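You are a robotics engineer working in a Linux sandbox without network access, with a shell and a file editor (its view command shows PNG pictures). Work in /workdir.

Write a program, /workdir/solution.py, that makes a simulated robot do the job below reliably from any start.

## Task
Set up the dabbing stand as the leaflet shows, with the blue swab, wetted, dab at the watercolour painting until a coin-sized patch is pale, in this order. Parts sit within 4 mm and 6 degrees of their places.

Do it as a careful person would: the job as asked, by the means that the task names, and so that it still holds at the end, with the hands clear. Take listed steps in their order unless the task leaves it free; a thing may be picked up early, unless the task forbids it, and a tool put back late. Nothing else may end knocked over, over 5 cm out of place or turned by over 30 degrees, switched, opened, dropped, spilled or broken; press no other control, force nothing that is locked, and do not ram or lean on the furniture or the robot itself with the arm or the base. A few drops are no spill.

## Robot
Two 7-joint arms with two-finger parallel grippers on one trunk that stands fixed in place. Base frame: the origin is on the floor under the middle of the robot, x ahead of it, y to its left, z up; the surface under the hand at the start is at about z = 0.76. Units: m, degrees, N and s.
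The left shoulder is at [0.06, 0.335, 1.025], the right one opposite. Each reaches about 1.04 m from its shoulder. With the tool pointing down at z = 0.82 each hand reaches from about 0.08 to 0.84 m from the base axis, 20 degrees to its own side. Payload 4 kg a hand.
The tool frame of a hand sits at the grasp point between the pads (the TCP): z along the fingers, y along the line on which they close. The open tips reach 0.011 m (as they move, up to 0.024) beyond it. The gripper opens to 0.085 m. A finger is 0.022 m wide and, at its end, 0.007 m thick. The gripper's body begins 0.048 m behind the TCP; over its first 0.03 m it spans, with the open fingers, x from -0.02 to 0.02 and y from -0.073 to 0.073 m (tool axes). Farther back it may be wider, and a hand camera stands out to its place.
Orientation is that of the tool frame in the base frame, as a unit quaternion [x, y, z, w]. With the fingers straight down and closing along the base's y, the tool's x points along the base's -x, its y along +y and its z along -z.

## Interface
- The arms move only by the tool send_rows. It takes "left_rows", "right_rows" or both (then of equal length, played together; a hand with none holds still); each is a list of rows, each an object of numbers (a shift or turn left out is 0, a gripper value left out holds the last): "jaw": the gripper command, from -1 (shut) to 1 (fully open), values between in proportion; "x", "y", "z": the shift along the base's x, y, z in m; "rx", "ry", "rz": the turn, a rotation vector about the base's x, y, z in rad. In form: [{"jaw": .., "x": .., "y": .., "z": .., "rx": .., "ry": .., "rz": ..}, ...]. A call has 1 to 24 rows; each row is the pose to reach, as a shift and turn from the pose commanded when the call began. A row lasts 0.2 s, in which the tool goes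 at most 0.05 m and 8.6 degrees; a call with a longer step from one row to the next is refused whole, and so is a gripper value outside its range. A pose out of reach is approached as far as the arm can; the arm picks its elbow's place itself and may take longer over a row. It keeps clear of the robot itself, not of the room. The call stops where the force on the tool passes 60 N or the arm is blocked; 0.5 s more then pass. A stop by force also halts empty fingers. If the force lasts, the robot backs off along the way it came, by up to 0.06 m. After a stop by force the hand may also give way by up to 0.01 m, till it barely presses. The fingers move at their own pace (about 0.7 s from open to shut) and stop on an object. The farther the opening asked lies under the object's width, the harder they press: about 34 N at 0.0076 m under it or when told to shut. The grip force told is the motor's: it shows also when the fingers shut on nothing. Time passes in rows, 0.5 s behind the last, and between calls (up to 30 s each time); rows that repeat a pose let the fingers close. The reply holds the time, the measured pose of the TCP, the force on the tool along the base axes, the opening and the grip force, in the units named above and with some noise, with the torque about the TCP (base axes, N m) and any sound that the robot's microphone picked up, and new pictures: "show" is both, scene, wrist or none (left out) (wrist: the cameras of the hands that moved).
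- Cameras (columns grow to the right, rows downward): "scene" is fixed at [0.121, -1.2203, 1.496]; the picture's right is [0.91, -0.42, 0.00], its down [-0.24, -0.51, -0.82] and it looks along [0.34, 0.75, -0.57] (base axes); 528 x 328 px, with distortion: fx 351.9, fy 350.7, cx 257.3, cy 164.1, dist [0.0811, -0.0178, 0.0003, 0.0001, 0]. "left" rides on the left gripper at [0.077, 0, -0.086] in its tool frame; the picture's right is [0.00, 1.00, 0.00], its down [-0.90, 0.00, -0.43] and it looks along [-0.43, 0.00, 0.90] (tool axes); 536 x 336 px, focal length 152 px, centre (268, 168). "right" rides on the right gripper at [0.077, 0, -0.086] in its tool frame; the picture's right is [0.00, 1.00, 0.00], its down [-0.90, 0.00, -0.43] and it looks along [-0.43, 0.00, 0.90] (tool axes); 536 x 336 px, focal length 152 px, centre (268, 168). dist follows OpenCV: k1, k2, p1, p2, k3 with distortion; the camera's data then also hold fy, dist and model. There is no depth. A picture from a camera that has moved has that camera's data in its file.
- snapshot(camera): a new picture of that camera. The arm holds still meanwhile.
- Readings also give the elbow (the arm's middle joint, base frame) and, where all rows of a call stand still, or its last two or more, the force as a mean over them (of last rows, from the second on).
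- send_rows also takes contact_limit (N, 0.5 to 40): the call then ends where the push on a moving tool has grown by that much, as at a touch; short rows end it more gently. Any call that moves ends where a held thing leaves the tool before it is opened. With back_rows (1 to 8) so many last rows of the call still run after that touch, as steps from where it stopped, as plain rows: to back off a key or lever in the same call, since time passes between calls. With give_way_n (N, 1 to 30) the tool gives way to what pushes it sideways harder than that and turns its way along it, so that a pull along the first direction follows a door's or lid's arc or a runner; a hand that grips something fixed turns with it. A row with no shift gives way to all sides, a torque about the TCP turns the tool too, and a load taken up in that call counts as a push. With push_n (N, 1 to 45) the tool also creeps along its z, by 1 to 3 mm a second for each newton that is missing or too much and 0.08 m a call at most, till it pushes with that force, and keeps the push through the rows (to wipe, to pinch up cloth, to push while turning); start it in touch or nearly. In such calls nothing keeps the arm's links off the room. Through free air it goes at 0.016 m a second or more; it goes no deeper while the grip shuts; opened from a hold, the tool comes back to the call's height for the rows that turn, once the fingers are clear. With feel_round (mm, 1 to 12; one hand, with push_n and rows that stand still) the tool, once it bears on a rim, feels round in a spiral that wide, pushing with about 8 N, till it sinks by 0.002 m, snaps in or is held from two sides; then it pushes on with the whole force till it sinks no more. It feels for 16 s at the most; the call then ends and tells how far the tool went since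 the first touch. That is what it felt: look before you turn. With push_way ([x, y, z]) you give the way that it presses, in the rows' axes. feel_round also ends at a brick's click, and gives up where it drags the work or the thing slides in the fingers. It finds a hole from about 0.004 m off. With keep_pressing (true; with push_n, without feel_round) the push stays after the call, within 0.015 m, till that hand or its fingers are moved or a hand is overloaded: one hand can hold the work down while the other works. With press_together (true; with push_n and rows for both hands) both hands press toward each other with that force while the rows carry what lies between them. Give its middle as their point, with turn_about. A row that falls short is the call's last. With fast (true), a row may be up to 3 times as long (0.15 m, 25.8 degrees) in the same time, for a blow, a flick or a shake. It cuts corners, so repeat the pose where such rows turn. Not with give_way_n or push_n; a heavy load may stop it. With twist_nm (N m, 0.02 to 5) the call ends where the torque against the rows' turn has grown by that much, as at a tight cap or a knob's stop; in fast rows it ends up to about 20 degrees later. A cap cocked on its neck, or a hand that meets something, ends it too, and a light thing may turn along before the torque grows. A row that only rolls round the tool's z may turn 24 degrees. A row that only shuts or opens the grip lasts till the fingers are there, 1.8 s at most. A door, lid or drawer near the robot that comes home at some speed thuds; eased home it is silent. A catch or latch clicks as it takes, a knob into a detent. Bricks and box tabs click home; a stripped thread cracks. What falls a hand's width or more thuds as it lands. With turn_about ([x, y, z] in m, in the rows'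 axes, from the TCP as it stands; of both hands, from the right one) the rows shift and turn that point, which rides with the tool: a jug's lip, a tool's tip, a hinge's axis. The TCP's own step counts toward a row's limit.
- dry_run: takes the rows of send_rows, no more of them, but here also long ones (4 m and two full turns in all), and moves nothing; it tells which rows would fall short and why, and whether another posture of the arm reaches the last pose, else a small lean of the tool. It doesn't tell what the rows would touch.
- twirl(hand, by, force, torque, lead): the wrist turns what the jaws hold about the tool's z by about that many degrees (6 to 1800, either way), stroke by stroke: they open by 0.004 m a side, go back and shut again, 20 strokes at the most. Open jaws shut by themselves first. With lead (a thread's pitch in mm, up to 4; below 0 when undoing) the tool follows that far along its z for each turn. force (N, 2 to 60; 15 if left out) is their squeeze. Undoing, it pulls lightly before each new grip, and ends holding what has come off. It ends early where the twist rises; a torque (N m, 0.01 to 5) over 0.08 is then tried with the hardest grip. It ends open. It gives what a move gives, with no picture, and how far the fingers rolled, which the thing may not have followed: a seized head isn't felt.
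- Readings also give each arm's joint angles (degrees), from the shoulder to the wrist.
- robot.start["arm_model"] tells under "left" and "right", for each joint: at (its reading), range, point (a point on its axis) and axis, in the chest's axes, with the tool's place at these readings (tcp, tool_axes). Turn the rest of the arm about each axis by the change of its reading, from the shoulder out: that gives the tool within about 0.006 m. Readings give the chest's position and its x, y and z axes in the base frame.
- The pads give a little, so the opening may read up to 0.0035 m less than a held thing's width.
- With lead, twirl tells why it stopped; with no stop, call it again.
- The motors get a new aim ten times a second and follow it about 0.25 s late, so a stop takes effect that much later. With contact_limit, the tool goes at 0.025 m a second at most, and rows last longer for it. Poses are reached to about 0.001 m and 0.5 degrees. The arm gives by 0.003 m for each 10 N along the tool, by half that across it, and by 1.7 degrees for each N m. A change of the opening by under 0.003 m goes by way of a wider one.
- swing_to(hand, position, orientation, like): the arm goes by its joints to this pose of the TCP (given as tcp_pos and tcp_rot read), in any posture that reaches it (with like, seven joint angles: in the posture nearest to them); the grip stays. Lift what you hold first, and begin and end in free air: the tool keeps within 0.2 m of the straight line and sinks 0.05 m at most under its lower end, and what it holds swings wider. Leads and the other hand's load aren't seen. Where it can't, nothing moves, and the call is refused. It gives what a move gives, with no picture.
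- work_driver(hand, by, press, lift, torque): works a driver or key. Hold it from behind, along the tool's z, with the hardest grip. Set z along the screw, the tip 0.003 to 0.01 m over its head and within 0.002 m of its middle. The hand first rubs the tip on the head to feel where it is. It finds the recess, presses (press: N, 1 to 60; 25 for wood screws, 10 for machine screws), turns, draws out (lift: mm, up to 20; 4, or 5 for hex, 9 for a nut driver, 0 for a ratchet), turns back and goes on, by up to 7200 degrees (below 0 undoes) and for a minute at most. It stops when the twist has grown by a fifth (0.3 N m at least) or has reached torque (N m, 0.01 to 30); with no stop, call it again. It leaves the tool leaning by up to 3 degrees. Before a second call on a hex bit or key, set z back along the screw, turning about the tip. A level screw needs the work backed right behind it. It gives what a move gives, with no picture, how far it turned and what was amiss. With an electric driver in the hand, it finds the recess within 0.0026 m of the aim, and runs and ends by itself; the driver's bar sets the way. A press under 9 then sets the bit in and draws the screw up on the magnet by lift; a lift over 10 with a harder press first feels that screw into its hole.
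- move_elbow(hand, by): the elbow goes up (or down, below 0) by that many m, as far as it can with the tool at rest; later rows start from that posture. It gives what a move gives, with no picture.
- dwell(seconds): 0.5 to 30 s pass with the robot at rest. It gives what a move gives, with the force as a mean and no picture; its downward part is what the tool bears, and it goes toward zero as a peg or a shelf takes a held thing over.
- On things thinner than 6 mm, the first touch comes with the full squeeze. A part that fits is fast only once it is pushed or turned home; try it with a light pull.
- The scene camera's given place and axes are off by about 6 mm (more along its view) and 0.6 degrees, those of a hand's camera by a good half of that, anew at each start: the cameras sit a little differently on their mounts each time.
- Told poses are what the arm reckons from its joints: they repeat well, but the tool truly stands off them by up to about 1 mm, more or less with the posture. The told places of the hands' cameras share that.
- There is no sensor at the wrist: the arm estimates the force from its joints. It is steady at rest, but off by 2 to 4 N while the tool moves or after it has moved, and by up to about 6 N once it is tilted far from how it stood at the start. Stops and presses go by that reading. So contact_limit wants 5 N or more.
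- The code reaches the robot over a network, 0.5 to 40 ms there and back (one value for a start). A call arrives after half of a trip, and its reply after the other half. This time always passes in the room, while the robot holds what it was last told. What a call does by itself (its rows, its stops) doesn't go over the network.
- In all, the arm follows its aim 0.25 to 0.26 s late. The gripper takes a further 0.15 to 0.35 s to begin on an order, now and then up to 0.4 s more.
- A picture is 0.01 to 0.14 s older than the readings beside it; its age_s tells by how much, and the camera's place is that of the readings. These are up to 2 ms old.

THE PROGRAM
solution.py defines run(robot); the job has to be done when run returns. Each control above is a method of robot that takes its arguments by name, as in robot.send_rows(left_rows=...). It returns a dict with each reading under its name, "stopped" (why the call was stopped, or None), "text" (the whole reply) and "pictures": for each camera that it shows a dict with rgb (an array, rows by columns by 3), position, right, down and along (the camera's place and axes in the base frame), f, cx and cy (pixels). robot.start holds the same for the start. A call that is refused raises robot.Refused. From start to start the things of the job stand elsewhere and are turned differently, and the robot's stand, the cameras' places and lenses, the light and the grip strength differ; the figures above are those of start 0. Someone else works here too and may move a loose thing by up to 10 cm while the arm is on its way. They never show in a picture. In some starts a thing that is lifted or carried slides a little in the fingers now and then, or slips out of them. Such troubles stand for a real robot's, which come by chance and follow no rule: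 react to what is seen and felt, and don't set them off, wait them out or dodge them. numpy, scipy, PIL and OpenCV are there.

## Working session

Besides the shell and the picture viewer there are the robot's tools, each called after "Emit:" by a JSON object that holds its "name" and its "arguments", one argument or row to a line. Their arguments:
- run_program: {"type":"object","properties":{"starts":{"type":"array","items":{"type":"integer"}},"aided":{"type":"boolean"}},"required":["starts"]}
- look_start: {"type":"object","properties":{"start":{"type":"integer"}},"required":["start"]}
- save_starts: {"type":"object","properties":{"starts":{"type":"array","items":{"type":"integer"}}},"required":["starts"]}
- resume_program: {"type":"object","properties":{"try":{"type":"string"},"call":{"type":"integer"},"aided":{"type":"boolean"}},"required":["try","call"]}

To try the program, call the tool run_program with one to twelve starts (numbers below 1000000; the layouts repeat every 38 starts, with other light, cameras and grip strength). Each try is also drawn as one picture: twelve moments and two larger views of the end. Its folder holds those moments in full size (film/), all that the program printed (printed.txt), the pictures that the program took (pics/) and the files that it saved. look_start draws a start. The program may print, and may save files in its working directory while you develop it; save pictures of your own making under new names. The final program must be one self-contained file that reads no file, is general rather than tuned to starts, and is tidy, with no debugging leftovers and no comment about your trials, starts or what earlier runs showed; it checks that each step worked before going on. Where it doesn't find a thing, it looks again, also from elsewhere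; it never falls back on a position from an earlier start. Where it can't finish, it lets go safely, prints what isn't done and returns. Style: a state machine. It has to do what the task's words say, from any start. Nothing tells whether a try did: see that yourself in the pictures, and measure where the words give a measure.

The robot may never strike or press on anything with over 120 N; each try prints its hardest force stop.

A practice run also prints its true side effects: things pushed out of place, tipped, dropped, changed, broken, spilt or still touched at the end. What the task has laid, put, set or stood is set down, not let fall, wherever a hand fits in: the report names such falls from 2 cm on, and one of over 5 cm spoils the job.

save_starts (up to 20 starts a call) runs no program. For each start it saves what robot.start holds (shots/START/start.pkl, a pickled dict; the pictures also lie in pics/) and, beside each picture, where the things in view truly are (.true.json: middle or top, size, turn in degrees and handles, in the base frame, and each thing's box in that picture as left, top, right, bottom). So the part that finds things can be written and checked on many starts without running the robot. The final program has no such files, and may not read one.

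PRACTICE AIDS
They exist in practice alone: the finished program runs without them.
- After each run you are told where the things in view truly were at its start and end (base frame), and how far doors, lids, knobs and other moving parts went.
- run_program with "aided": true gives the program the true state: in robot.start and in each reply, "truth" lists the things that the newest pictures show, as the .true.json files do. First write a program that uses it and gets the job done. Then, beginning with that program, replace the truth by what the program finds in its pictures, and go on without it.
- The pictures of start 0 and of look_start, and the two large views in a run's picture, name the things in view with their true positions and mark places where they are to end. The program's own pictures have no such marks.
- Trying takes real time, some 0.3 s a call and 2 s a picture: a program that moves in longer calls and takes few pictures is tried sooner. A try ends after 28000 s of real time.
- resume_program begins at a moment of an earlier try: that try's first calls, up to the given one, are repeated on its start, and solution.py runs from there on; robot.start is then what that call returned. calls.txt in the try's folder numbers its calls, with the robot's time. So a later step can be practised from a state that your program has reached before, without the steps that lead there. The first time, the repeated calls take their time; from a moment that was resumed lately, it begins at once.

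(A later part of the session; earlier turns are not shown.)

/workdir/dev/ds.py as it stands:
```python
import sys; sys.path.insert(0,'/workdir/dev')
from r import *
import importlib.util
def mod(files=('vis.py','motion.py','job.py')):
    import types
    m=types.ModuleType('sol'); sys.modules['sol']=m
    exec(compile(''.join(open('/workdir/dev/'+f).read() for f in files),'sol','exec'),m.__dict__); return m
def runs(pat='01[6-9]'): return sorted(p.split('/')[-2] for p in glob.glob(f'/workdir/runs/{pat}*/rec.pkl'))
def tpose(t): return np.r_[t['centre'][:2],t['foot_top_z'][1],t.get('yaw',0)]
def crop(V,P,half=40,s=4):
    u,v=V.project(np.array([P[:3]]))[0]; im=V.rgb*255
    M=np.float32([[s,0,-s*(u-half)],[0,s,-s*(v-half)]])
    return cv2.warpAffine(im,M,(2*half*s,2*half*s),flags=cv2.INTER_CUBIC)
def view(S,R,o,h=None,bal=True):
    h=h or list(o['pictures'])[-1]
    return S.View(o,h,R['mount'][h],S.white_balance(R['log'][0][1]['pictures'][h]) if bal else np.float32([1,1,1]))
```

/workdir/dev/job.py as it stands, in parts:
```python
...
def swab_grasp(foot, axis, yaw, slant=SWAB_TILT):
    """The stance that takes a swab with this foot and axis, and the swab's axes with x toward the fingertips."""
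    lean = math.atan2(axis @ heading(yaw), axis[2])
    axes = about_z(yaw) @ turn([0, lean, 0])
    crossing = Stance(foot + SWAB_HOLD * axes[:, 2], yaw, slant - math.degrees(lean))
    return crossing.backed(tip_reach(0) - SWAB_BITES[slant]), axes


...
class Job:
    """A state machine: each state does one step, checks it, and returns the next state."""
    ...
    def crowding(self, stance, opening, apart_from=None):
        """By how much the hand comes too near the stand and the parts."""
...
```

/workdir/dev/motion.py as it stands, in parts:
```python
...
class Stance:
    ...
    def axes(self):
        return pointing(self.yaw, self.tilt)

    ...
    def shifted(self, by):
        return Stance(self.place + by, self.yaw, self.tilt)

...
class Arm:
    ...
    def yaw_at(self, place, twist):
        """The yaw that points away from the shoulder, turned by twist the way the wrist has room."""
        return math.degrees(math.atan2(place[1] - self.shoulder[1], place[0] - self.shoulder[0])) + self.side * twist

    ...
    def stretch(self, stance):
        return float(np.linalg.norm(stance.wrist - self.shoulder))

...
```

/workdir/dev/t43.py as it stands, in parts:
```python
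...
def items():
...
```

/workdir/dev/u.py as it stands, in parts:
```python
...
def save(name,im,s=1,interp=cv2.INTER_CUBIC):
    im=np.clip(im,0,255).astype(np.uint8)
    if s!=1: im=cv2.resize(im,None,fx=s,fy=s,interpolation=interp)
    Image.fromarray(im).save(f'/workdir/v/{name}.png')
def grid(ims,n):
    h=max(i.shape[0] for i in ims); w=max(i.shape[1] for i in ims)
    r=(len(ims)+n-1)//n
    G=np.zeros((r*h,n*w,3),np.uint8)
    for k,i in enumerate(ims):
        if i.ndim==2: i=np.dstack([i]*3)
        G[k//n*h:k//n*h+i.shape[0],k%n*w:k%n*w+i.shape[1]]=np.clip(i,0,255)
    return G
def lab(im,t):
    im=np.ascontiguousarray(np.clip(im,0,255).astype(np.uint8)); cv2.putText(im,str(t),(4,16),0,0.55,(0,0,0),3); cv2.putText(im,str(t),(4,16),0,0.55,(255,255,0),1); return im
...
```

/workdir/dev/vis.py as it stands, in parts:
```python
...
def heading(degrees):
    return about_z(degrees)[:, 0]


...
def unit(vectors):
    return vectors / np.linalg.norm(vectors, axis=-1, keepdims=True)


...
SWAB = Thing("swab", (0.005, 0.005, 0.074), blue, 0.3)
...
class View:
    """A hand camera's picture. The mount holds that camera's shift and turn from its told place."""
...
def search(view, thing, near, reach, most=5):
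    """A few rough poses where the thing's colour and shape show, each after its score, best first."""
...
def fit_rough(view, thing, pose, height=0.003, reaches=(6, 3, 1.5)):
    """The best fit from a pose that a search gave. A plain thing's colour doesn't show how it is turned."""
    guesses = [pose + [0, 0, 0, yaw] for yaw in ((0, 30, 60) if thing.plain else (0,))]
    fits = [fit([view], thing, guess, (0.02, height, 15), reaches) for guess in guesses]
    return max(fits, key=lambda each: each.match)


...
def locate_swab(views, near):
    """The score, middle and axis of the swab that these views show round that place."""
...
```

```bash
cd /workdir; ls runs/032_start7615 runs/032_start7615/film | head -40; ls runs/032_start7615/pics | wc -l; python3 - <<'EOF'
import numpy as np
D={7600:((.473,-.099,4),(.472,-.073,.786,-176),(.476,-.127,.792),(.388,-.105,.794),(.558,-.094,.794)),
7603:((.38,-.044,-178),(.381,-.071,.786,-178),(.378,-.016,.792),(.464,-.041,.794),(.295,-.048,.794)),
7606:((.43,-.21,-86),(.457,-.208,.786,94),(.403,-.212,.792),(.422,-.125,.794),(.437,-.295,.794)),
7609:((.431,-.099,-23),(.441,-.074,.786,-23),(.42,-.124,.792),(.353,-.064,.794),(.508,-.132,.794)),
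7612:((.431,-.047,-16),(.439,-.021,.786,164),(.423,-.074,.792),(.349,-.024,.794),(.513,-.07,.794)),
7615:((.471,-.054,-87),(.498,-.052,.786,-87),(.443,-.055,.792),(.466,.031,.794),(.474,-.139,.794)),
7618:((.388,-.085,-14),(.395,-.059,.786,166),(.381,-.113,.792),(.306,-.065,.794),(.47,-.106,.794)),
7621:((.462,-.186,101),(.436,-.191,.786,101),(.49,-.181,.792),(.479,-.27,.794),(.446,-.103,.794)),
7624:((.411,-.169,16),(.403,-.144,.786,-164),(.419,-.197,.792),(.328,-.193,.794),(.493,-.146,.794)),
7627:((.476,-.195,-80),(.503,-.19,.786,100),(.448,-.2,.792),(.461,-.111,.794),(.49,-.279,.794)),
7630:((.44,-.159,-105),(.465,-.167,.786,75),(.412,-.151,.792),(.462,-.078,.794),(.417,-.241,.794)),
7635:((.465,-.04,6),(.462,-.013,.786,6),(.468,-.067,.792),(.381,-.048,.794),(.549,-.031,.794))}
S=[(0,.027),(0,-.028),(-.085,0),(.085,0)]
for k,(st,*ps) in D.items():
    a=np.radians(st[2]);R=np.array([[np.cos(a),-np.sin(a)],[np.sin(a),np.cos(a)]])
    print(k,[round(1000*float(np.linalg.norm(np.array(p[:2])-st[:2]-R@s)),1) for p,s in zip(ps,S)],(ps[0][3]-st[2]+90)%180-90)
EOF
```

```text
runs/032_start7615:
calls.txt
film
film.png
pics
printed.txt
solution.py

runs/032_start7615/film:
00_0s.png
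01_51s.png
02_90s.png
03_146s.png
04_208s.png
05_332s.png
06_461s.png
07_674s.png
08_788s.png
09_974s.png
10_1138s.png
11_1393s.png
338
7600 [1.3, 1.0, 0.2, 1.0] 0
7603 [0.1, 1.0, 0.9, 1.0] 0
7606 [0.1, 0.9, 2.1, 1.1] 0
7609 [0.6, 0.8, 1.8, 1.3] 0
7612 [0.6, 0.3, 0.5, 0.5] 0
7615 [0.6, 0.5, 0.6, 1.5] 0
7618 [0.5, 0.9, 0.7, 0.6] 0
7621 [0.5, 0.6, 1.0, 0.5] 0
7624 [1.1, 1.1, 1.4, 0.5] 0
7627 [0.5, 0.4, 0.4, 0.8] 0
7630 [1.5, 1.2, 1.1, 1.0] 0
7635 [0.2, 0.8, 1.0, 0.5] 0
```

View /workdir/runs/032_start7615/film.png

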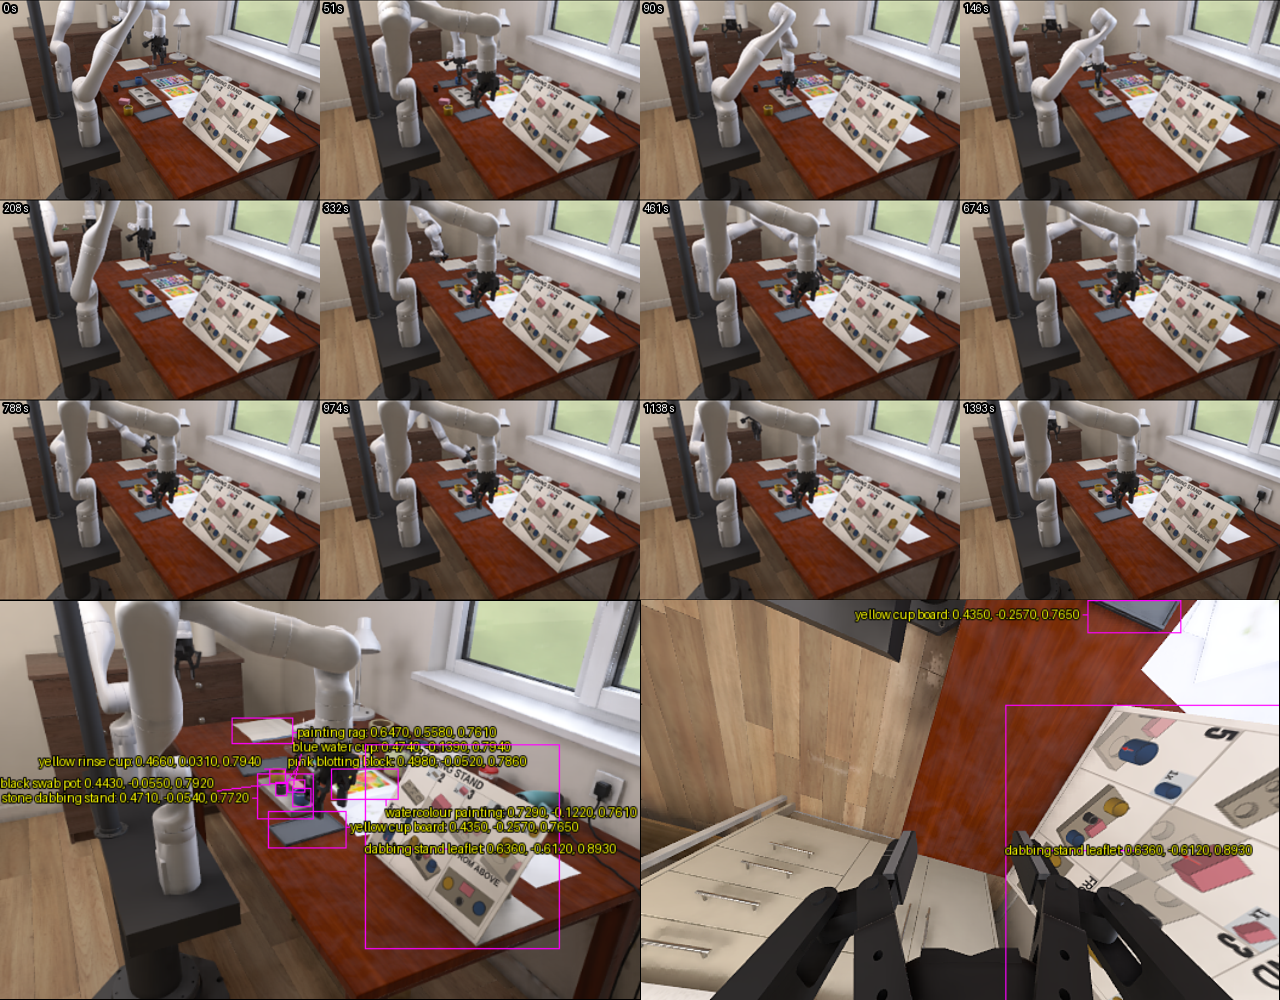

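View /workdir/runs/032_start7603/film.png

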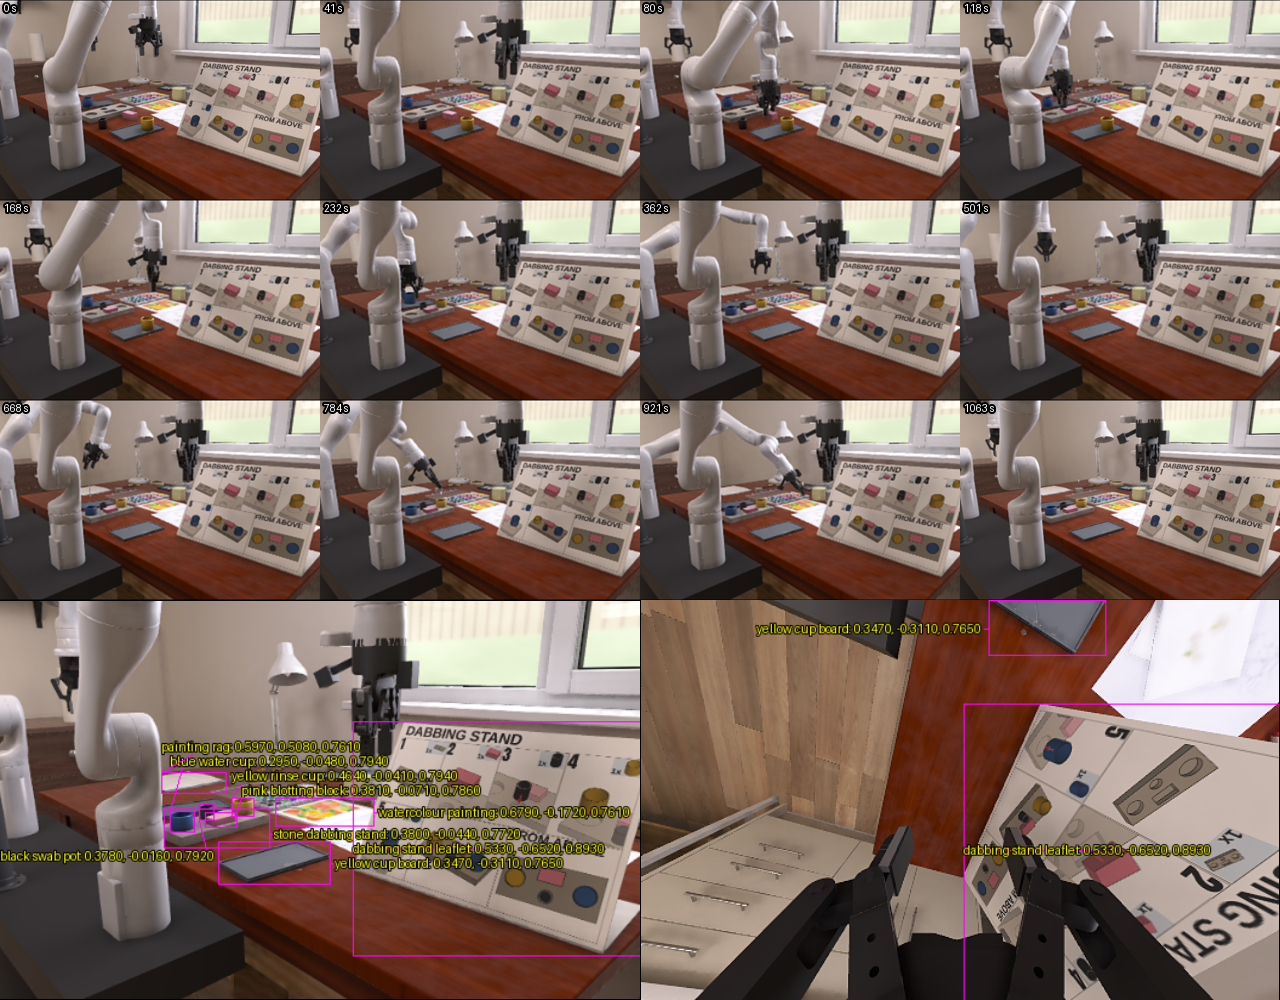

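```bash
cd /workdir; ls runs/032_start7615/pics | tail -12; tail -25 runs/032_start7615/calls.txt | cut -c1-200; cat runs/032_start7615/pics/$(ls runs/032_start7615/pics | grep json | tail -1) | cut -c1-600; cat dev/t66.py dev/t65.py | head -50
```

```text
685_left.json
685_left.png
690_left.json
690_left.png
693_left.json
693_left.png
703_left.json
703_left.png
708_left.json
708_left.png
713_left.json
713_left.png
628 1341.8 s snapshot
629 1341.9 s dry_run
630 1347.2 s send_rows
631 1349.3 s send_rows
632 1351.9 s send_rows
633 1354.4 s send_rows
634 1356.1 s send_rows
635 1358.2 s send_rows
636 1361.2 s send_rows
637 1365.5 s send_rows
638 1366.2 s swing_to
639 1366.9 s send_rows
640 1366.9 s dry_run
641 1370.2 s send_rows
642 1371.8 s send_rows
643 1373.3 s send_rows
644 1376.6 s send_rows
645 1378.3 s send_rows
646 1380.2 s send_rows
647 1381.8 s send_rows
648 1383.1 s send_rows
649 1385.6 s send_rows
650 1386.3 s swing_to
651 1389.0 s send_rows
652 1393.0 s send_rows
{"position": [0.4371, -0.0387, 1.0369], "right": [0.3943, 0.9189, 0.0033], "down": [0.8299, -0.3576, 0.4282], "along": [0.3947, -0.1662, -0.9037], "f": 151.5, "cx": 268.0, "cy": 168.0, "age_s": 0.042}
from ds import *
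for run in runs('02[68]'):
    R=rec(run); C=R['calls']; out=[]; g=None
    for i,(n,tag,k,o,txt) in enumerate(C):
        if 'close_on_swab/grip' in tag: g=o['left_tcp_pos'][2]
        if 'feel_paper' in tag and i+1<len(C) and 'feel_paper' not in C[i+1][1] and g: out.append(round(1000*(o['left_tcp_pos'][2]-g+0.766-0.761),1))
    print(run[-5:],out,end=' ')
from ds import *
S=mod()
lifts=np.arange(0,0.0141,0.002)
def scores(A,B,fl):
    axes = S.unit(S.UP + S.square(0.4, 0.0125)); out=[]
    for l in lifts:
        out.append(S.likeliest_swab([A,B], fl + (l+S.SWAB_PIVOT) * S.UP + (S.SWAB.height / 2 - S.SWAB_PIVOT) * axes, axes))
    return out
N=[]
for run in runs('02[0-8]'):
    R=rec(run)
    if 'fits' not in R: continue
    pics={c:o for t,o,c in R['log']}
    for c,fn,name,nv,pose,m,v in R['fits']:
        if fn=='swab_in_holder' and nv==2 and c in pics and c-1 in pics and tr(pics[c],'holder'):
            sw=tr(pics[c],'swab')
            A,B=view(S,R,pics[c-1]),view(S,R,pics[c])
            try: p=S.reconcile([A,B],S.HOLDER,pose)
            except S.Setback as e: print(run,c,e,m); continue
            o=scores(A,B,p[:3]-S.HOLE_DEPTH*S.UP); s=np.array([x[0] for x in o]); k=s.argmax()
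            normal=sw and sw['tilt']<3 and sw['centre'][2]<0.804 and sw['centre'][2]>0.801
            if normal: N.append((k,s[k]-s[0],s[0]))
            else: print(run,c,sw and (sw['tilt'],sw['centre']),s.round(2),o[k][1],'%.0f'%np.degrees(np.arccos(o[k][2][2])))
N=np.array(N); print(len(N),np.bincount(N[:,0].astype(int)),N[:,1].max(),N[:,2].min())
```

```bash
cd /workdir/dev; cat > t70.py <<'EOF'
import sys,glob,json,numpy as np,cv2
from u import *
def pics(run):
    out=[]
    for j in sorted(glob.glob(f'/workdir/runs/{run}/pics/*.json')):
        d=json.load(open(j)); n=j.split('/')[-1][:-5]
        out.append((int(n.split('_')[0]),n.split('_')[1],d,j[:-5]+'.png'))
    return sorted(out,key=lambda x:x[0])
def load(p): return cv2.imread(p)[...,::-1]
if __name__=='__main__':
    ims=[];ims2=[]
    for r in sorted(glob.glob(f'/workdir/runs/{sys.argv[1]}*')):
        run=r.split('/')[-1]; P=pics(run)
        # last low left picture near the holder
        L=[p for p in P if p[1]=='left' and p[2]['position'][1]>0.15 and p[2]['position'][0]>0.6]
        ims.append(lab(cv2.resize(np.ascontiguousarray(load(L[-1][3])[120:260,198:338]),None,fx=2.2,fy=2.2,interpolation=cv2.INTER_CUBIC),f'{run[-4:]} {L[-1][0]}'))
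        Rr=[p for p in P if p[1]=='right' and p[2]['position'][0]>0.52 and p[2]['position'][2]<0.905]
        ims2.append(lab(cv2.resize(np.ascontiguousarray(load(Rr[-1][3])[110:250,198:338]),None,fx=2.2,fy=2.2,interpolation=cv2.INTER_CUBIC),f'{run[-4:]} {Rr[-1][0]}'))
    save('a',grid(ims,4)); save('b',grid(ims2,4))
EOF
python3 t70.py 032
```

```text
Traceback (most recent call last):
  File "/workdir/dev/t70.py", line 16, in <module>
    ims.append(lab(cv2.resize(np.ascontiguousarray(load(L[-1][3])[120:260,198:338]),None,fx=2.2,fy=2.2,interpolation=cv2.INTER_CUBIC),f'{run[-4:]} {L[-1][0]}'))
                                                        ~^^^^
IndexError: list index out of range
```

View /workdir/v/a.png

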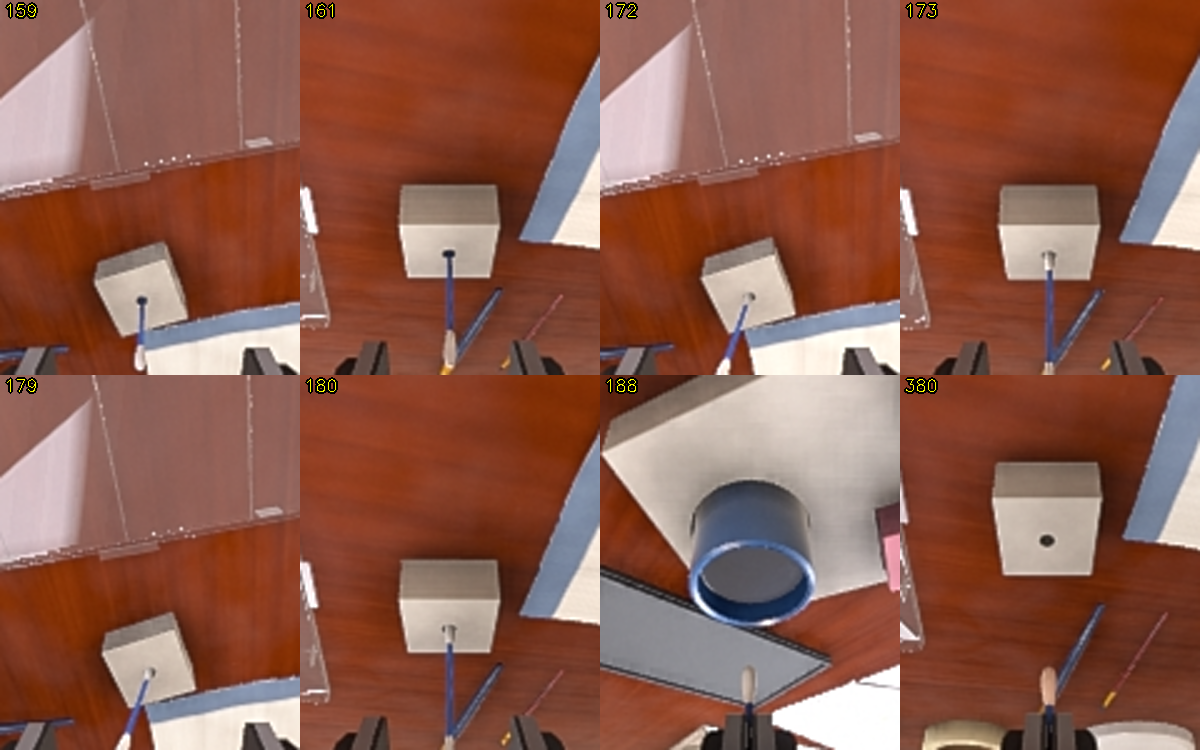

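View /workdir/v/b.png

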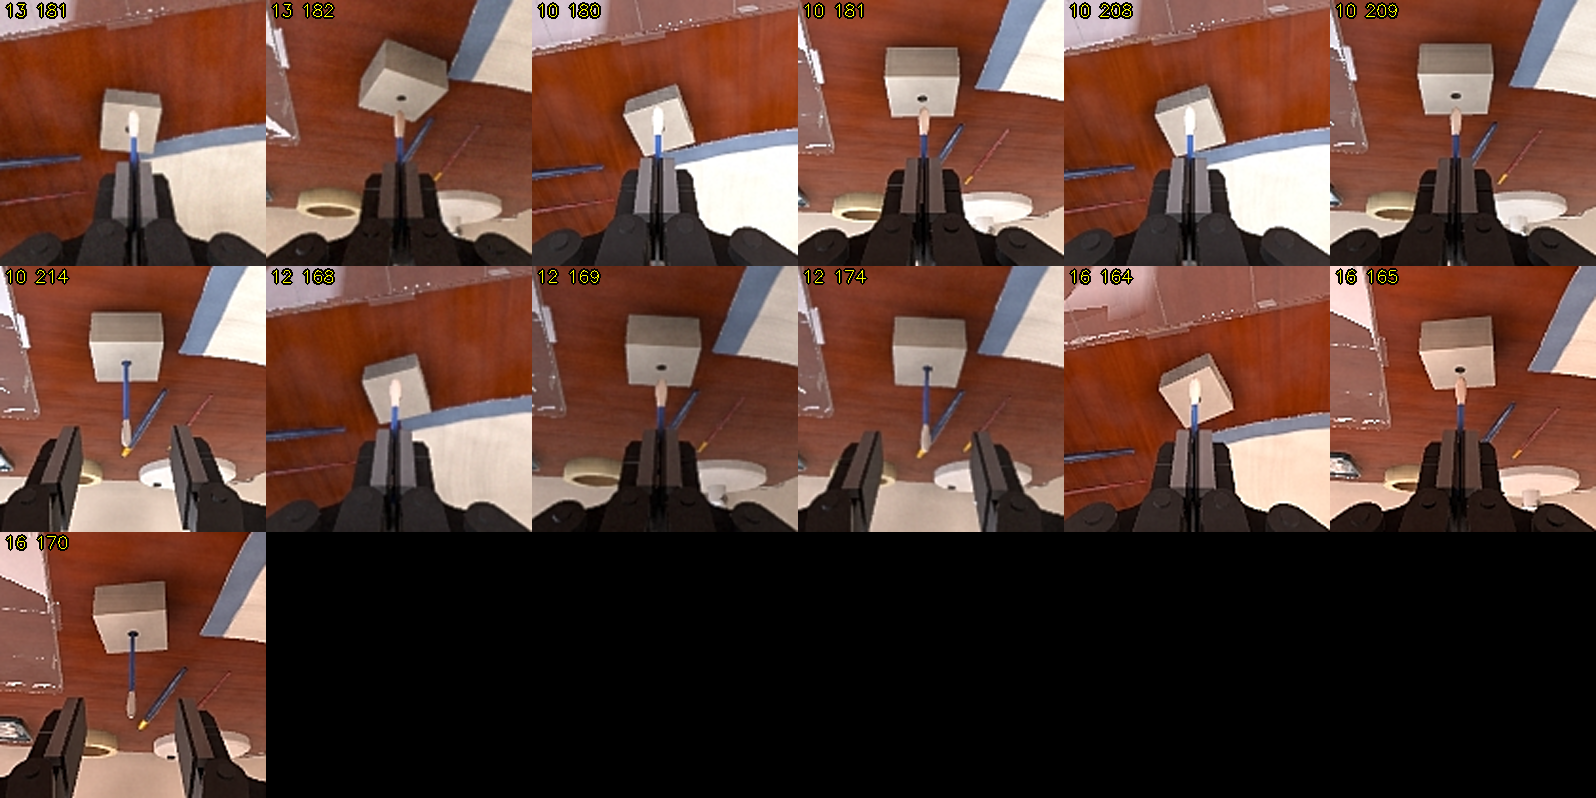

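```bash
cd /workdir/dev; python3 - <<'EOF'
from t70 import *
P=pics('032_start7600')
for p in P[-12:]: print(p[0],p[1],p[2].get('position'),p[2].get('along'))
print(len(P))
EOF
cat u.py | head -30
```

```text
254 left [0.4515, -0.0301, 0.9233] [0.7461, -0.4445, -0.4957]
257 left [0.661, -0.0702, 0.9232] [0.8074, -0.3283, -0.4903]
277 left [0.2971, -0.0195, 0.9235] [0.6343, -0.5977, -0.4904]
280 left [0.4513, -0.0301, 0.9238] [0.7447, -0.4468, -0.4957]
283 left [0.6788, -0.0749, 0.9232] [0.8069, -0.329, -0.4906]
304 left [0.297, -0.0188, 0.9232] [0.633, -0.5981, -0.4915]
307 left [0.4509, -0.0306, 0.9231] [0.7483, -0.4449, -0.4921]
310 left [0.6702, -0.0591, 0.9232] [0.8124, -0.3154, -0.4905]
325 left [0.6571, 0.2758, 0.9249] [0.867, 0.0933, -0.4894]
331 left [0.6231, 0.2727, 0.8947] [0.8671, 0.0934, -0.4891]
336 left [0.4398, -0.0827, 1.0367] [0.3838, -0.1893, -0.9038]
340 right [0.6557, -0.1281, 0.9004] [0.43, -0.0222, -0.9026]
74
import pickle, json, numpy as np, cv2
from PIL import Image
def start(i): return pickle.load(open(f'/workdir/shots/{i}/start.pkl','rb'))
def truth(i):
    d={}
    for c in ('scene','right','left'):
        for t in json.load(open(f'/workdir/shots/{i}/pics/000_{c}.true.json'))['things']:
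            d.setdefault(t['name'],t)
    return d
def save(name,im,s=1,interp=cv2.INTER_CUBIC):
    im=np.clip(im,0,255).astype(np.uint8)
    if s!=1: im=cv2.resize(im,None,fx=s,fy=s,interpolation=interp)
    Image.fromarray(im).save(f'/workdir/v/{name}.png')
def grid(ims,n):
    h=max(i.shape[0] for i in ims); w=max(i.shape[1] for i in ims)
    r=(len(ims)+n-1)//n
    G=np.zeros((r*h,n*w,3),np.uint8)
    for k,i in enumerate(ims):
        if i.ndim==2: i=np.dstack([i]*3)
        G[k//n*h:k//n*h+i.shape[0],k%n*w:k%n*w+i.shape[1]]=np.clip(i,0,255)
    return G
def lab(im,t):
    im=np.ascontiguousarray(np.clip(im,0,255).astype(np.uint8)); cv2.putText(im,str(t),(4,16),0,0.55,(0,0,0),3); cv2.putText(im,str(t),(4,16),0,0.55,(255,255,0),1); return im
def proj(p,P):
    d=np.asarray(P,float)-p['position']
    z=d@p['along']
    return np.stack([p['cx']+p['f']*(d@p['right'])/z, p['cy']+p['f']*(d@p['down'])/z],-1)
def ortho(p,c,yaw,z,w,h,res):
    a=np.radians(yaw); ex=np.array([np.cos(a),np.sin(a),0]); ey=np.array([-np.sin(a),np.cos(a),0])
    xs=(np.arange(int(w/res))+.5)*res-w/2; ys=-((np.arange(int(h/res))+.5)*res-h/2)
```

```bash
cd /workdir/dev; sed -i "s/p\[2\]\['position'\]\[1\]>0.15 and p\[2\]\['position'\]\[0\]>0.6/p[2]['position'][1]>0.15 and p[2]['position'][0]>0.5 and p[2]['position'][2]<0.92/; s/p\[2\]\['position'\]\[0\]>0.52 and p\[2\]\['position'\]\[2\]<0.905/p[2]['position'][0]>0.5 and p[2]['position'][2]<0.905/" t70.py; rm -f ../v/a.png ../v/b.png; python3 t70.py 032 && ls -la ../v/a.png ../v/b.png
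```

```text
-rw-r--r-- 1 agent agent 1272838 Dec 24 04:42 ../v/a.png
-rw-r--r-- 1 agent agent 1282902 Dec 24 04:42 ../v/b.png
```

View /workdir/v/a.png

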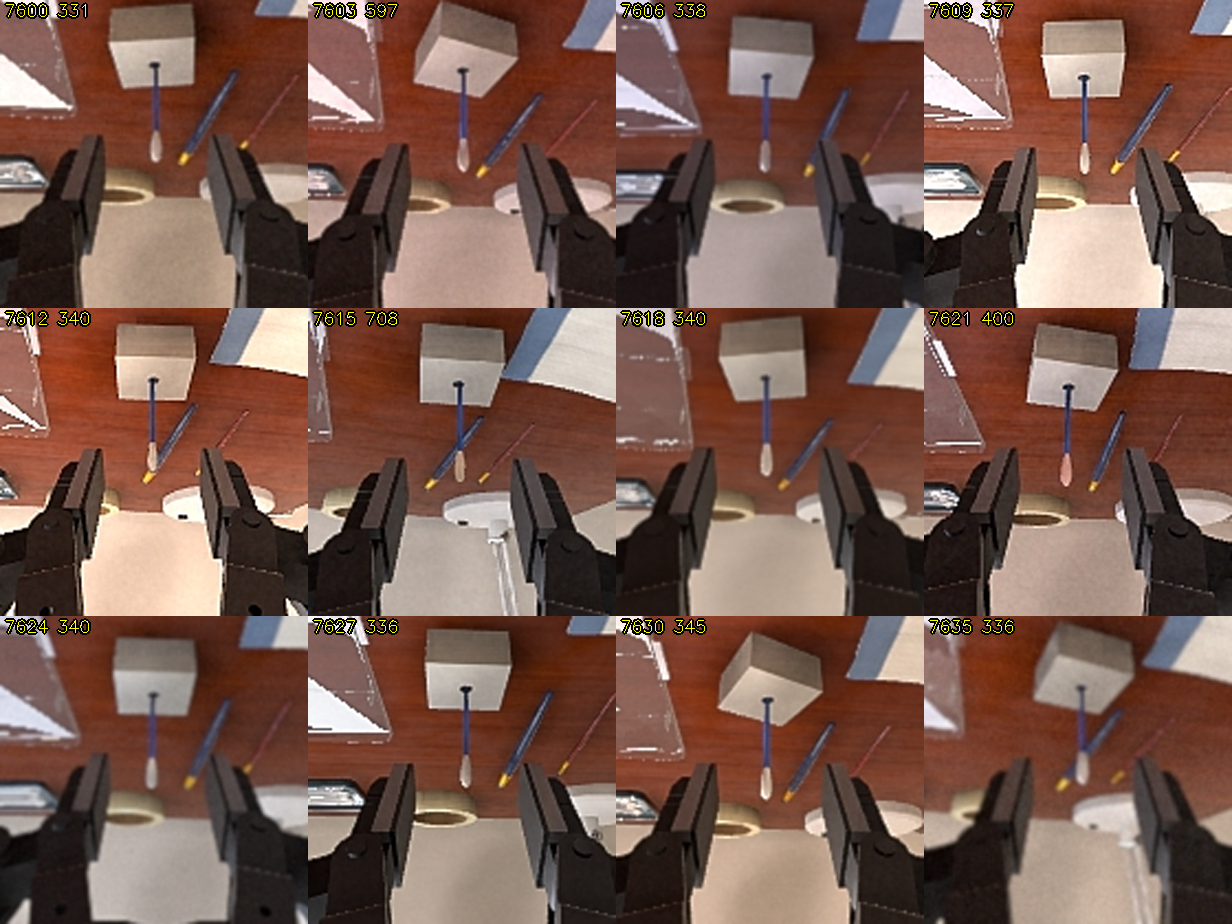

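View /workdir/v/b.png

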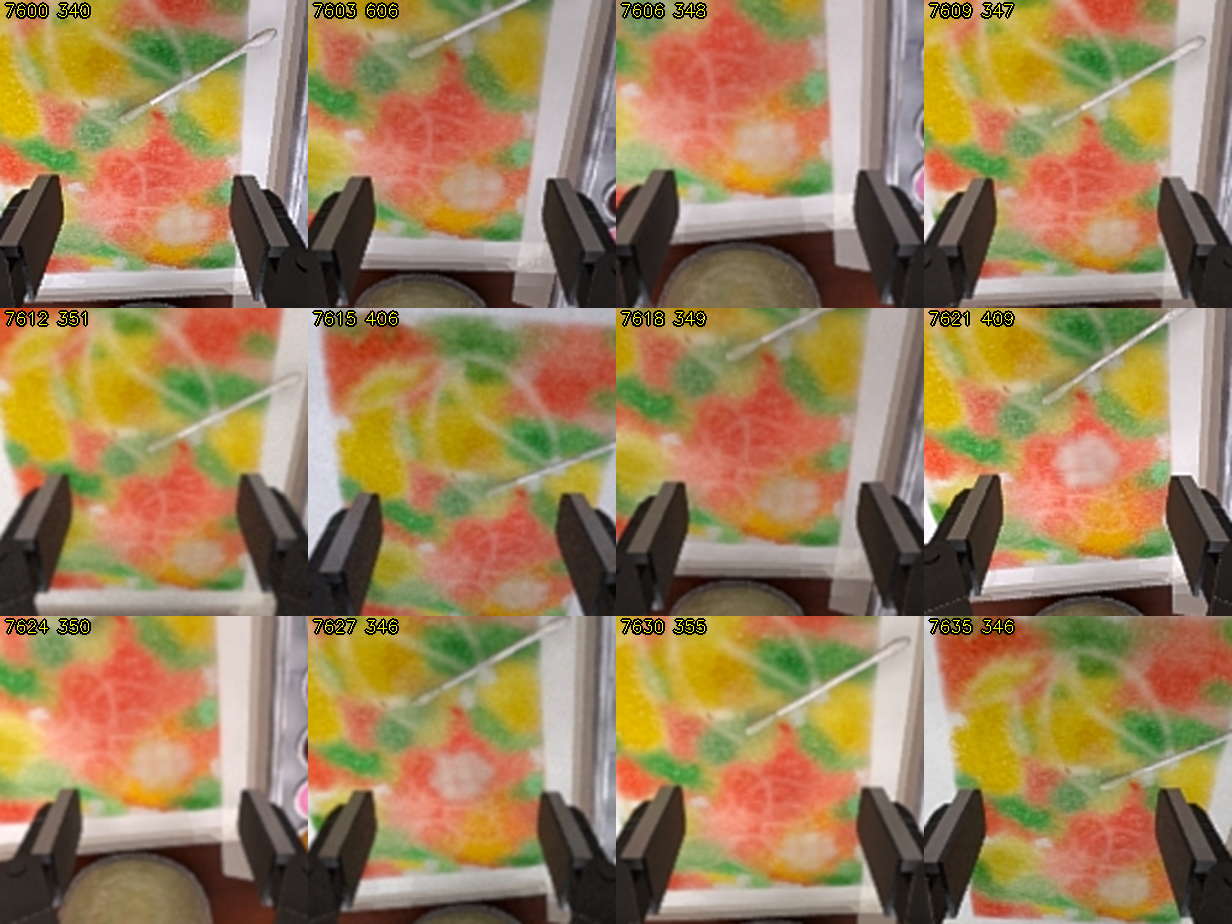

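```bash
cd /workdir/dev; python3 - <<'EOF'
from t70 import *
P=[p for p in pics('032_start7615') if p[0]>=375]
print([(p[0],p[1][0],round(p[2]['position'][2],2)) for p in P if 'position' in p[2]])
EOF
```

```text
[(376, 'l', 0.94), (379, 'l', 0.94), (399, 'l', 0.94), (406, 'r', 0.9), (412, 'l', 0.98), (413, 'l', 0.89), (419, 'l', 0.93), (420, 'l', 0.93), (421, 'l', 0.93), (422, 'l', 0.93), (427, 'l', 1.19), (430, 'l', 0.96), (442, 'l', 0.98), (443, 'l', 0.89), (448, 'l', 0.93), (449, 'l', 0.93), (450, 'l', 0.93), (451, 'l', 0.93), (457, 'l', 1.19), (460, 'l', 0.96), (471, 'l', 0.98), (472, 'l', 0.89), (478, 'l', 0.93), (479, 'l', 0.93), (480, 'l', 0.93), (481, 'l', 0.93), (486, 'l', 1.19), (489, 'l', 0.96), (501, 'l', 0.97), (502, 'l', 0.89), (507, 'l', 0.93), (508, 'l', 0.93), (509, 'l', 0.93), (510, 'l', 0.93), (515, 'l', 1.19), (518, 'l', 0.96), (530, 'l', 0.97), (531, 'l', 0.89), (536, 'l', 0.93), (537, 'l', 0.93), (538, 'l', 0.93), (539, 'l', 0.93), (545, 'l', 1.19), (548, 'l', 0.96), (559, 'l', 0.98), (560, 'l', 0.89), (565, 'l', 0.93), (566, 'l', 0.93), (567, 'l', 0.93), (569, 'l', 0.93), (574, 'l', 1.19), (577, 'l', 0.96), (588, 'l', 0.98), (589, 'l', 0.89), (595, 'l', 0.93), (596, 'l', 0.93), (597, 'l', 0.93), (598, 'l', 0.93), (603, 'l', 1.19), (606, 'l', 0.96), (617, 'l', 0.97), (618, 'l', 0.89), (624, 'l', 0.93), (625, 'l', 0.93), (626, 'l', 0.93), (627, 'l', 0.93), (632, 'l', 1.19), (635, 'l', 0.96), (643, 'l', 0.92), (653, 'l', 0.93), (654, 'l', 0.93), (655, 'l', 0.93), (656, 'l', 0.93), (661, 'l', 1.19), (664, 'l', 0.96), (672, 'l', 0.92), (681, 'l', 0.93), (682, 'l', 0.93), (683, 'l', 0.93), (685, 'l', 0.93), (690, 'l', 1.19), (693, 'l', 0.91), (703, 'l', 0.92), (708, 'l', 0.9), (713, 'l', 1.04)]
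```

```bash
cd /workdir/dev; python3 - <<'EOF'
from t70 import *
P={p[0]:p for p in pics('032_start7615')}
ims=[lab(cv2.resize(np.ascontiguousarray(load(P[k][3])[90:270,178:358]),None,fx=1.75,fy=1.75,interpolation=cv2.INTER_CUBIC),k) for k in (399,412,413,419,420,421,422,430,460,489,518,548,577,606,635,643)]
save('a',grid(ims,4))
EOF
sed -n '365,400p' ../runs/032_start7615/calls.txt | tr '\n' '|'
```

```text
365 744.3 s send_rows|366 747.0 s send_rows|367 748.0 s swing_to|368 751.1 s send_rows|369 753.6 s send_rows|370 756.0 s send_rows|371 758.3 s send_rows|372 761.4 s send_rows|373 762.7 s send_rows|374 766.4 s send_rows|375 767.2 s swing_to|376 767.2 s snapshot|377 767.3 s dry_run|378 772.6 s send_rows|379 777.3 s send_rows|380 779.9 s send_rows|381 782.3 s send_rows|382 783.4 s send_rows|383 784.9 s send_rows|384 786.2 s send_rows|385 787.5 s send_rows|386 788.9 s send_rows|387 794.3 s send_rows|388 795.8 s send_rows|389 797.4 s swing_to|390 801.1 s send_rows|391 805.4 s send_rows|392 807.1 s send_rows|393 808.4 s send_rows|394 811.1 s send_rows|395 812.1 s swing_to|396 815.2 s send_rows|397 817.7 s send_rows|398 820.1 s send_rows|399 822.4 s send_rows|400 825.6 s send_rows|
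```

View /workdir/v/a.png

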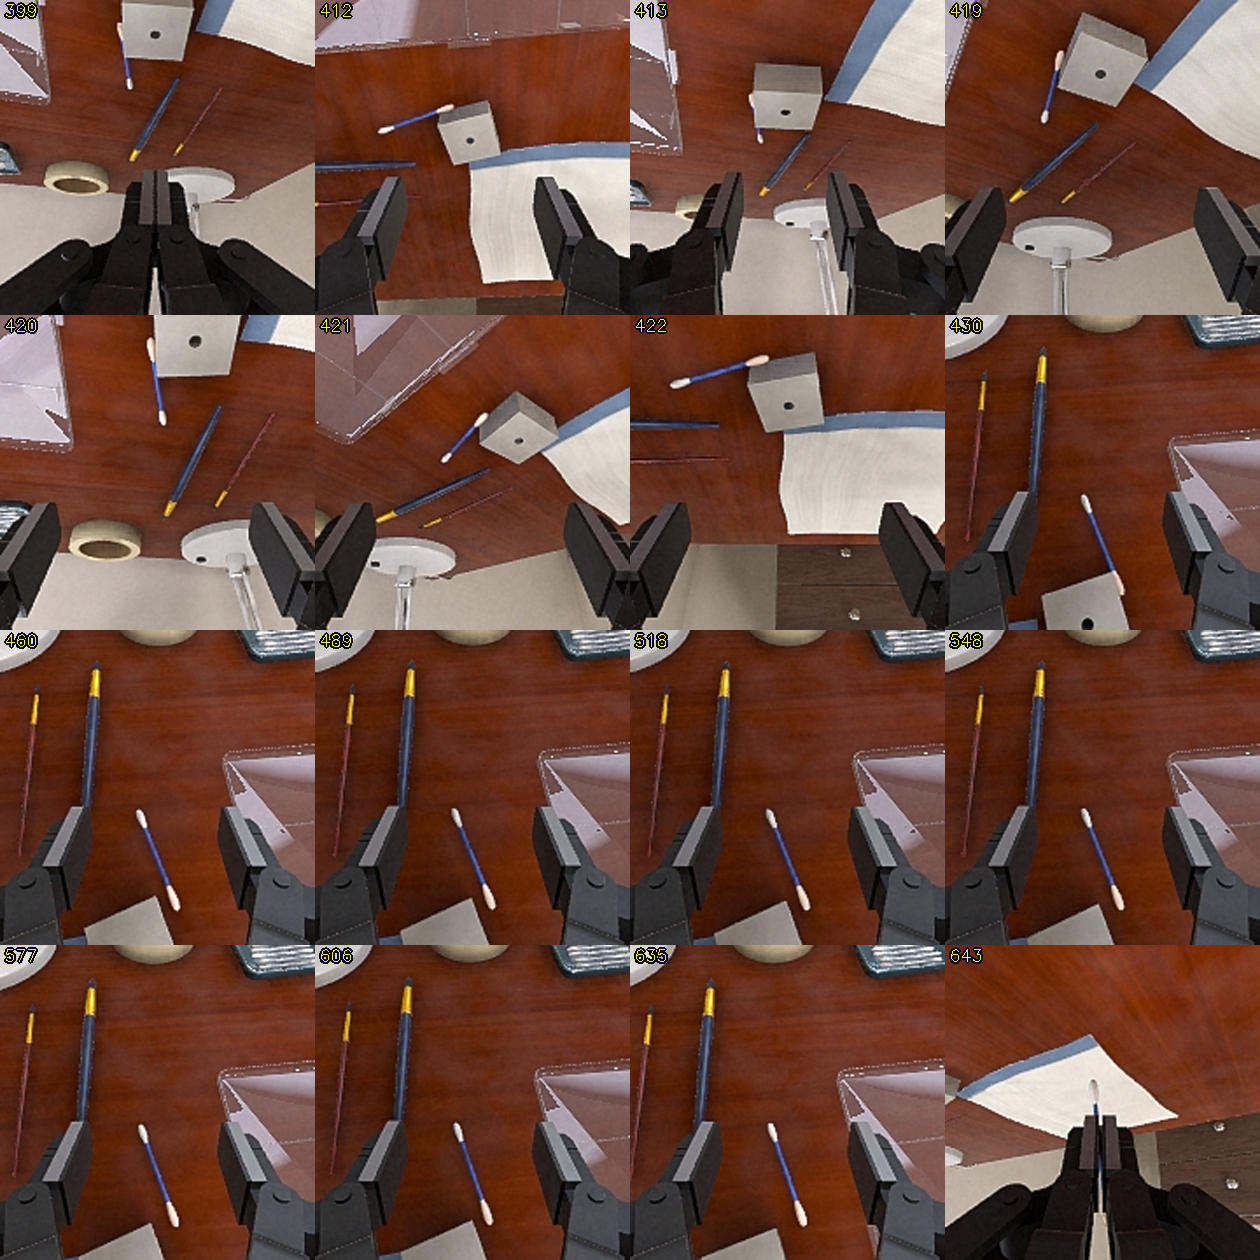

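```bash
cd /workdir/dev; cat > t71.py <<'EOF'
from ds import *
from t70 import pics,load
S=mod()
def mkview(p,w=0.06):
    d=p[2]; h=p[1]
    A=np.array([d['right'],d['down'],d['along']]).T
    T=np.array([[0,1,0],[-0.903,0,-0.43],[-0.43,0,0.903]]).T
    tool=Rotation.from_matrix(A@T.T).as_matrix()
    tcp=np.array(d['position'])-tool@[0.077,0,-0.086]
    rep={'pictures':{h:{**d,'rgb':load(p[3])}},h+'_tcp_rot':Rotation.from_matrix(tool).as_quat(),h+'_tcp_pos':tcp,h+'_grip_width':w}
    V=S.View(rep,h,np.zeros(6),np.float32([1,1,1])); V.tcp=tcp; V.tool=tool
    return V
if __name__=='__main__':
  P={p[0]:p for p in pics('032_start7615')}
  for k,sw,g in zip((412,442,471,501,530,559,588,617),(420,449,479,508,537,566,596,625),(430,460,489,518,548,577,606,635)):
    V=mkview(P[k]); r=max((S.fit_rough(V,S.HOLDER,p,0) for _,p in S.search(V,S.HOLDER,np.array([.752,.411,.784]),0.1)),key=lambda f:f.merit)
    vs=[mkview(P[j],0.085) for j in sorted(P) if sw<=j<=sw+3]
    sc,m,a=S.locate_swab(vs,np.array([.79,.38,.78]))
    G=mkview(P[g]); M=G.tool
    print(k,r.pose,'%.2f'%r.match,'swab',m,a,'%.2f'%sc,'tcp',G.tcp,'yaw %.0f tilt %.0f'%(np.degrees(np.arctan2(-M[0,1],M[1,1])),np.degrees(np.arccos(-M[2,2]))))
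EOF
python3 t71.py
```

```text
412 [ 0.7542  0.4145  0.784  11.6623] 0.93 swab [0.8025 0.3985 0.7673] [ 0.9512  0.3022 -0.0626] 0.77 tcp [0.7853 0.401  0.8511] yaw 175 tilt 55
442 [ 0.7488  0.4189  0.784  16.7454] 1.00 swab [0.8037 0.3976 0.7661] [ 0.9504  0.3061 -0.0542] 0.79 tcp [0.7861 0.4002 0.85  ] yaw 175 tilt 55
471 [ 0.7469  0.4191  0.784  17.556 ] 1.00 swab [0.8032 0.3972 0.7665] [ 0.9503  0.3063 -0.0551] 0.80 tcp [0.7855 0.4    0.85  ] yaw 175 tilt 55
501 [ 0.7465  0.4187  0.784  17.0655] 1.00 swab [0.8036 0.3976 0.7659] [ 0.9452  0.3212 -0.0593] 0.79 tcp [0.786  0.4002 0.8497] yaw 175 tilt 55
530 [ 0.7448  0.4196  0.784  17.6809] 0.98 swab [0.8043 0.3973 0.7662] [ 0.9549  0.2941 -0.0411] 0.80 tcp [0.7868 0.3999 0.8498] yaw 175 tilt 55
559 [ 0.7447  0.4187  0.784  16.7638] 0.98 swab [0.8053 0.3935 0.7662] [ 0.9624  0.2651 -0.0599] 0.81 tcp [0.7881 0.3963 0.8506] yaw 174 tilt 55
588 [ 0.7447  0.4166  0.784  15.777 ] 0.98 swab [0.8041 0.3947 0.767 ] [ 0.9708  0.2381 -0.0289] 0.83 tcp [0.7868 0.3978 0.851 ] yaw 174 tilt 55
617 [ 0.7442  0.4151  0.784  12.4618] 1.00 swab [0.8058 0.385  0.7669] [ 0.9718  0.2319 -0.0427] 0.80 tcp [0.7889 0.3879 0.8503] yaw 174 tilt 55
```

```bash
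cd /workdir/dev; cat > t72.py <<'EOF'
from ds import *
import itertools, types
S=mod()
class A(S.Arm):
    def __init__(s,hand):
        s.hand=hand; s.side=1 if hand=='left' else -1; s.shoulder=np.array([0.06,0.335*s.side,1.025])
J=S.Job.__new__(S.Job); J.where={S.HOLDER:np.array([.7542,.4145,.784,11.7])}
def opts(middle,axis,slant,arm):
    out=[]
    for top,twist in itertools.product((axis,-axis),range(0,261,5)):
        yaw=arm.yaw_at(middle,twist); skew=top@S.heading(yaw+90); upper=S.unit(top-skew*S.heading(yaw+90))
        take,_=S.swab_grasp(middle-S.SWAB.height/2*upper,upper,yaw,slant)
        folded=take.axes[:,2]@S.unit(take.wrist-arm.shoulder)<-0.55
        if abs(skew)<0.4 and -62<take.tilt<40 and 0.26<arm.stretch(take)<0.72 and not folded:
            c=J.crowding(take.shifted(0.009*S.UP),S.SWAB_ROOM); c0=J.crowding(take,S.SWAB_ROOM)
            out.append((round(abs(skew)+abs(arm.stretch(take)-0.55)+abs(twist-100)/1000+50*c,2),round(yaw),round(take.tilt),round(skew,2),round(c,4),round(c0,4),round(arm.stretch(take),3)))
    return sorted(out)
if __name__=='__main__':
  for slant in (35.,90.):
    for o in opts(np.array([.803,.398,.763]),S.unit(np.array([.95,.3,0])),slant,A('left'))[:8]: print(slant,*o)
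EOF
python3 t72.py
```

```text
35.0 1.11 175 -55 0.39 0.0119 0.0119 0.488
35.0 1.17 180 -55 0.3 0.0145 0.0145 0.483
35.0 1.24 185 -55 0.22 0.0175 0.0175 0.481
35.0 1.32 190 -55 0.13 0.0208 0.0208 0.483
35.0 1.42 195 -55 0.05 0.0243 0.0243 0.488
35.0 1.6 200 -55 -0.04 0.0282 0.0282 0.495
35.0 1.61 220 -55 -0.38 0.0223 0.0223 0.552
35.0 1.73 215 -55 -0.3 0.0261 0.0261 0.535
```

```bash
cd /workdir; for d in runs/032_start*; do cmp -s solution.py $d/solution.py && echo -n "same " || echo -n "DIFFERENT "; done; echo; grep -nE "^(import|from) " solution.py; grep -cE "open\(|imread|np\.load|pickle|truth" solution.py; wc -l solution.py; tail -3 solution.py
```

```text
same same same same same same same same same same same same 
2:import copy
3:import itertools
4:import math
5:from collections import Counter
6:from dataclasses import dataclass, replace
7:from typing import Callable
9:import cv2
10:import numpy as np
11:from scipy.optimize import least_squares
12:from scipy.spatial.transform import Rotation
0
1509 solution.py

def run(robot):
    Job(robot).run()
```

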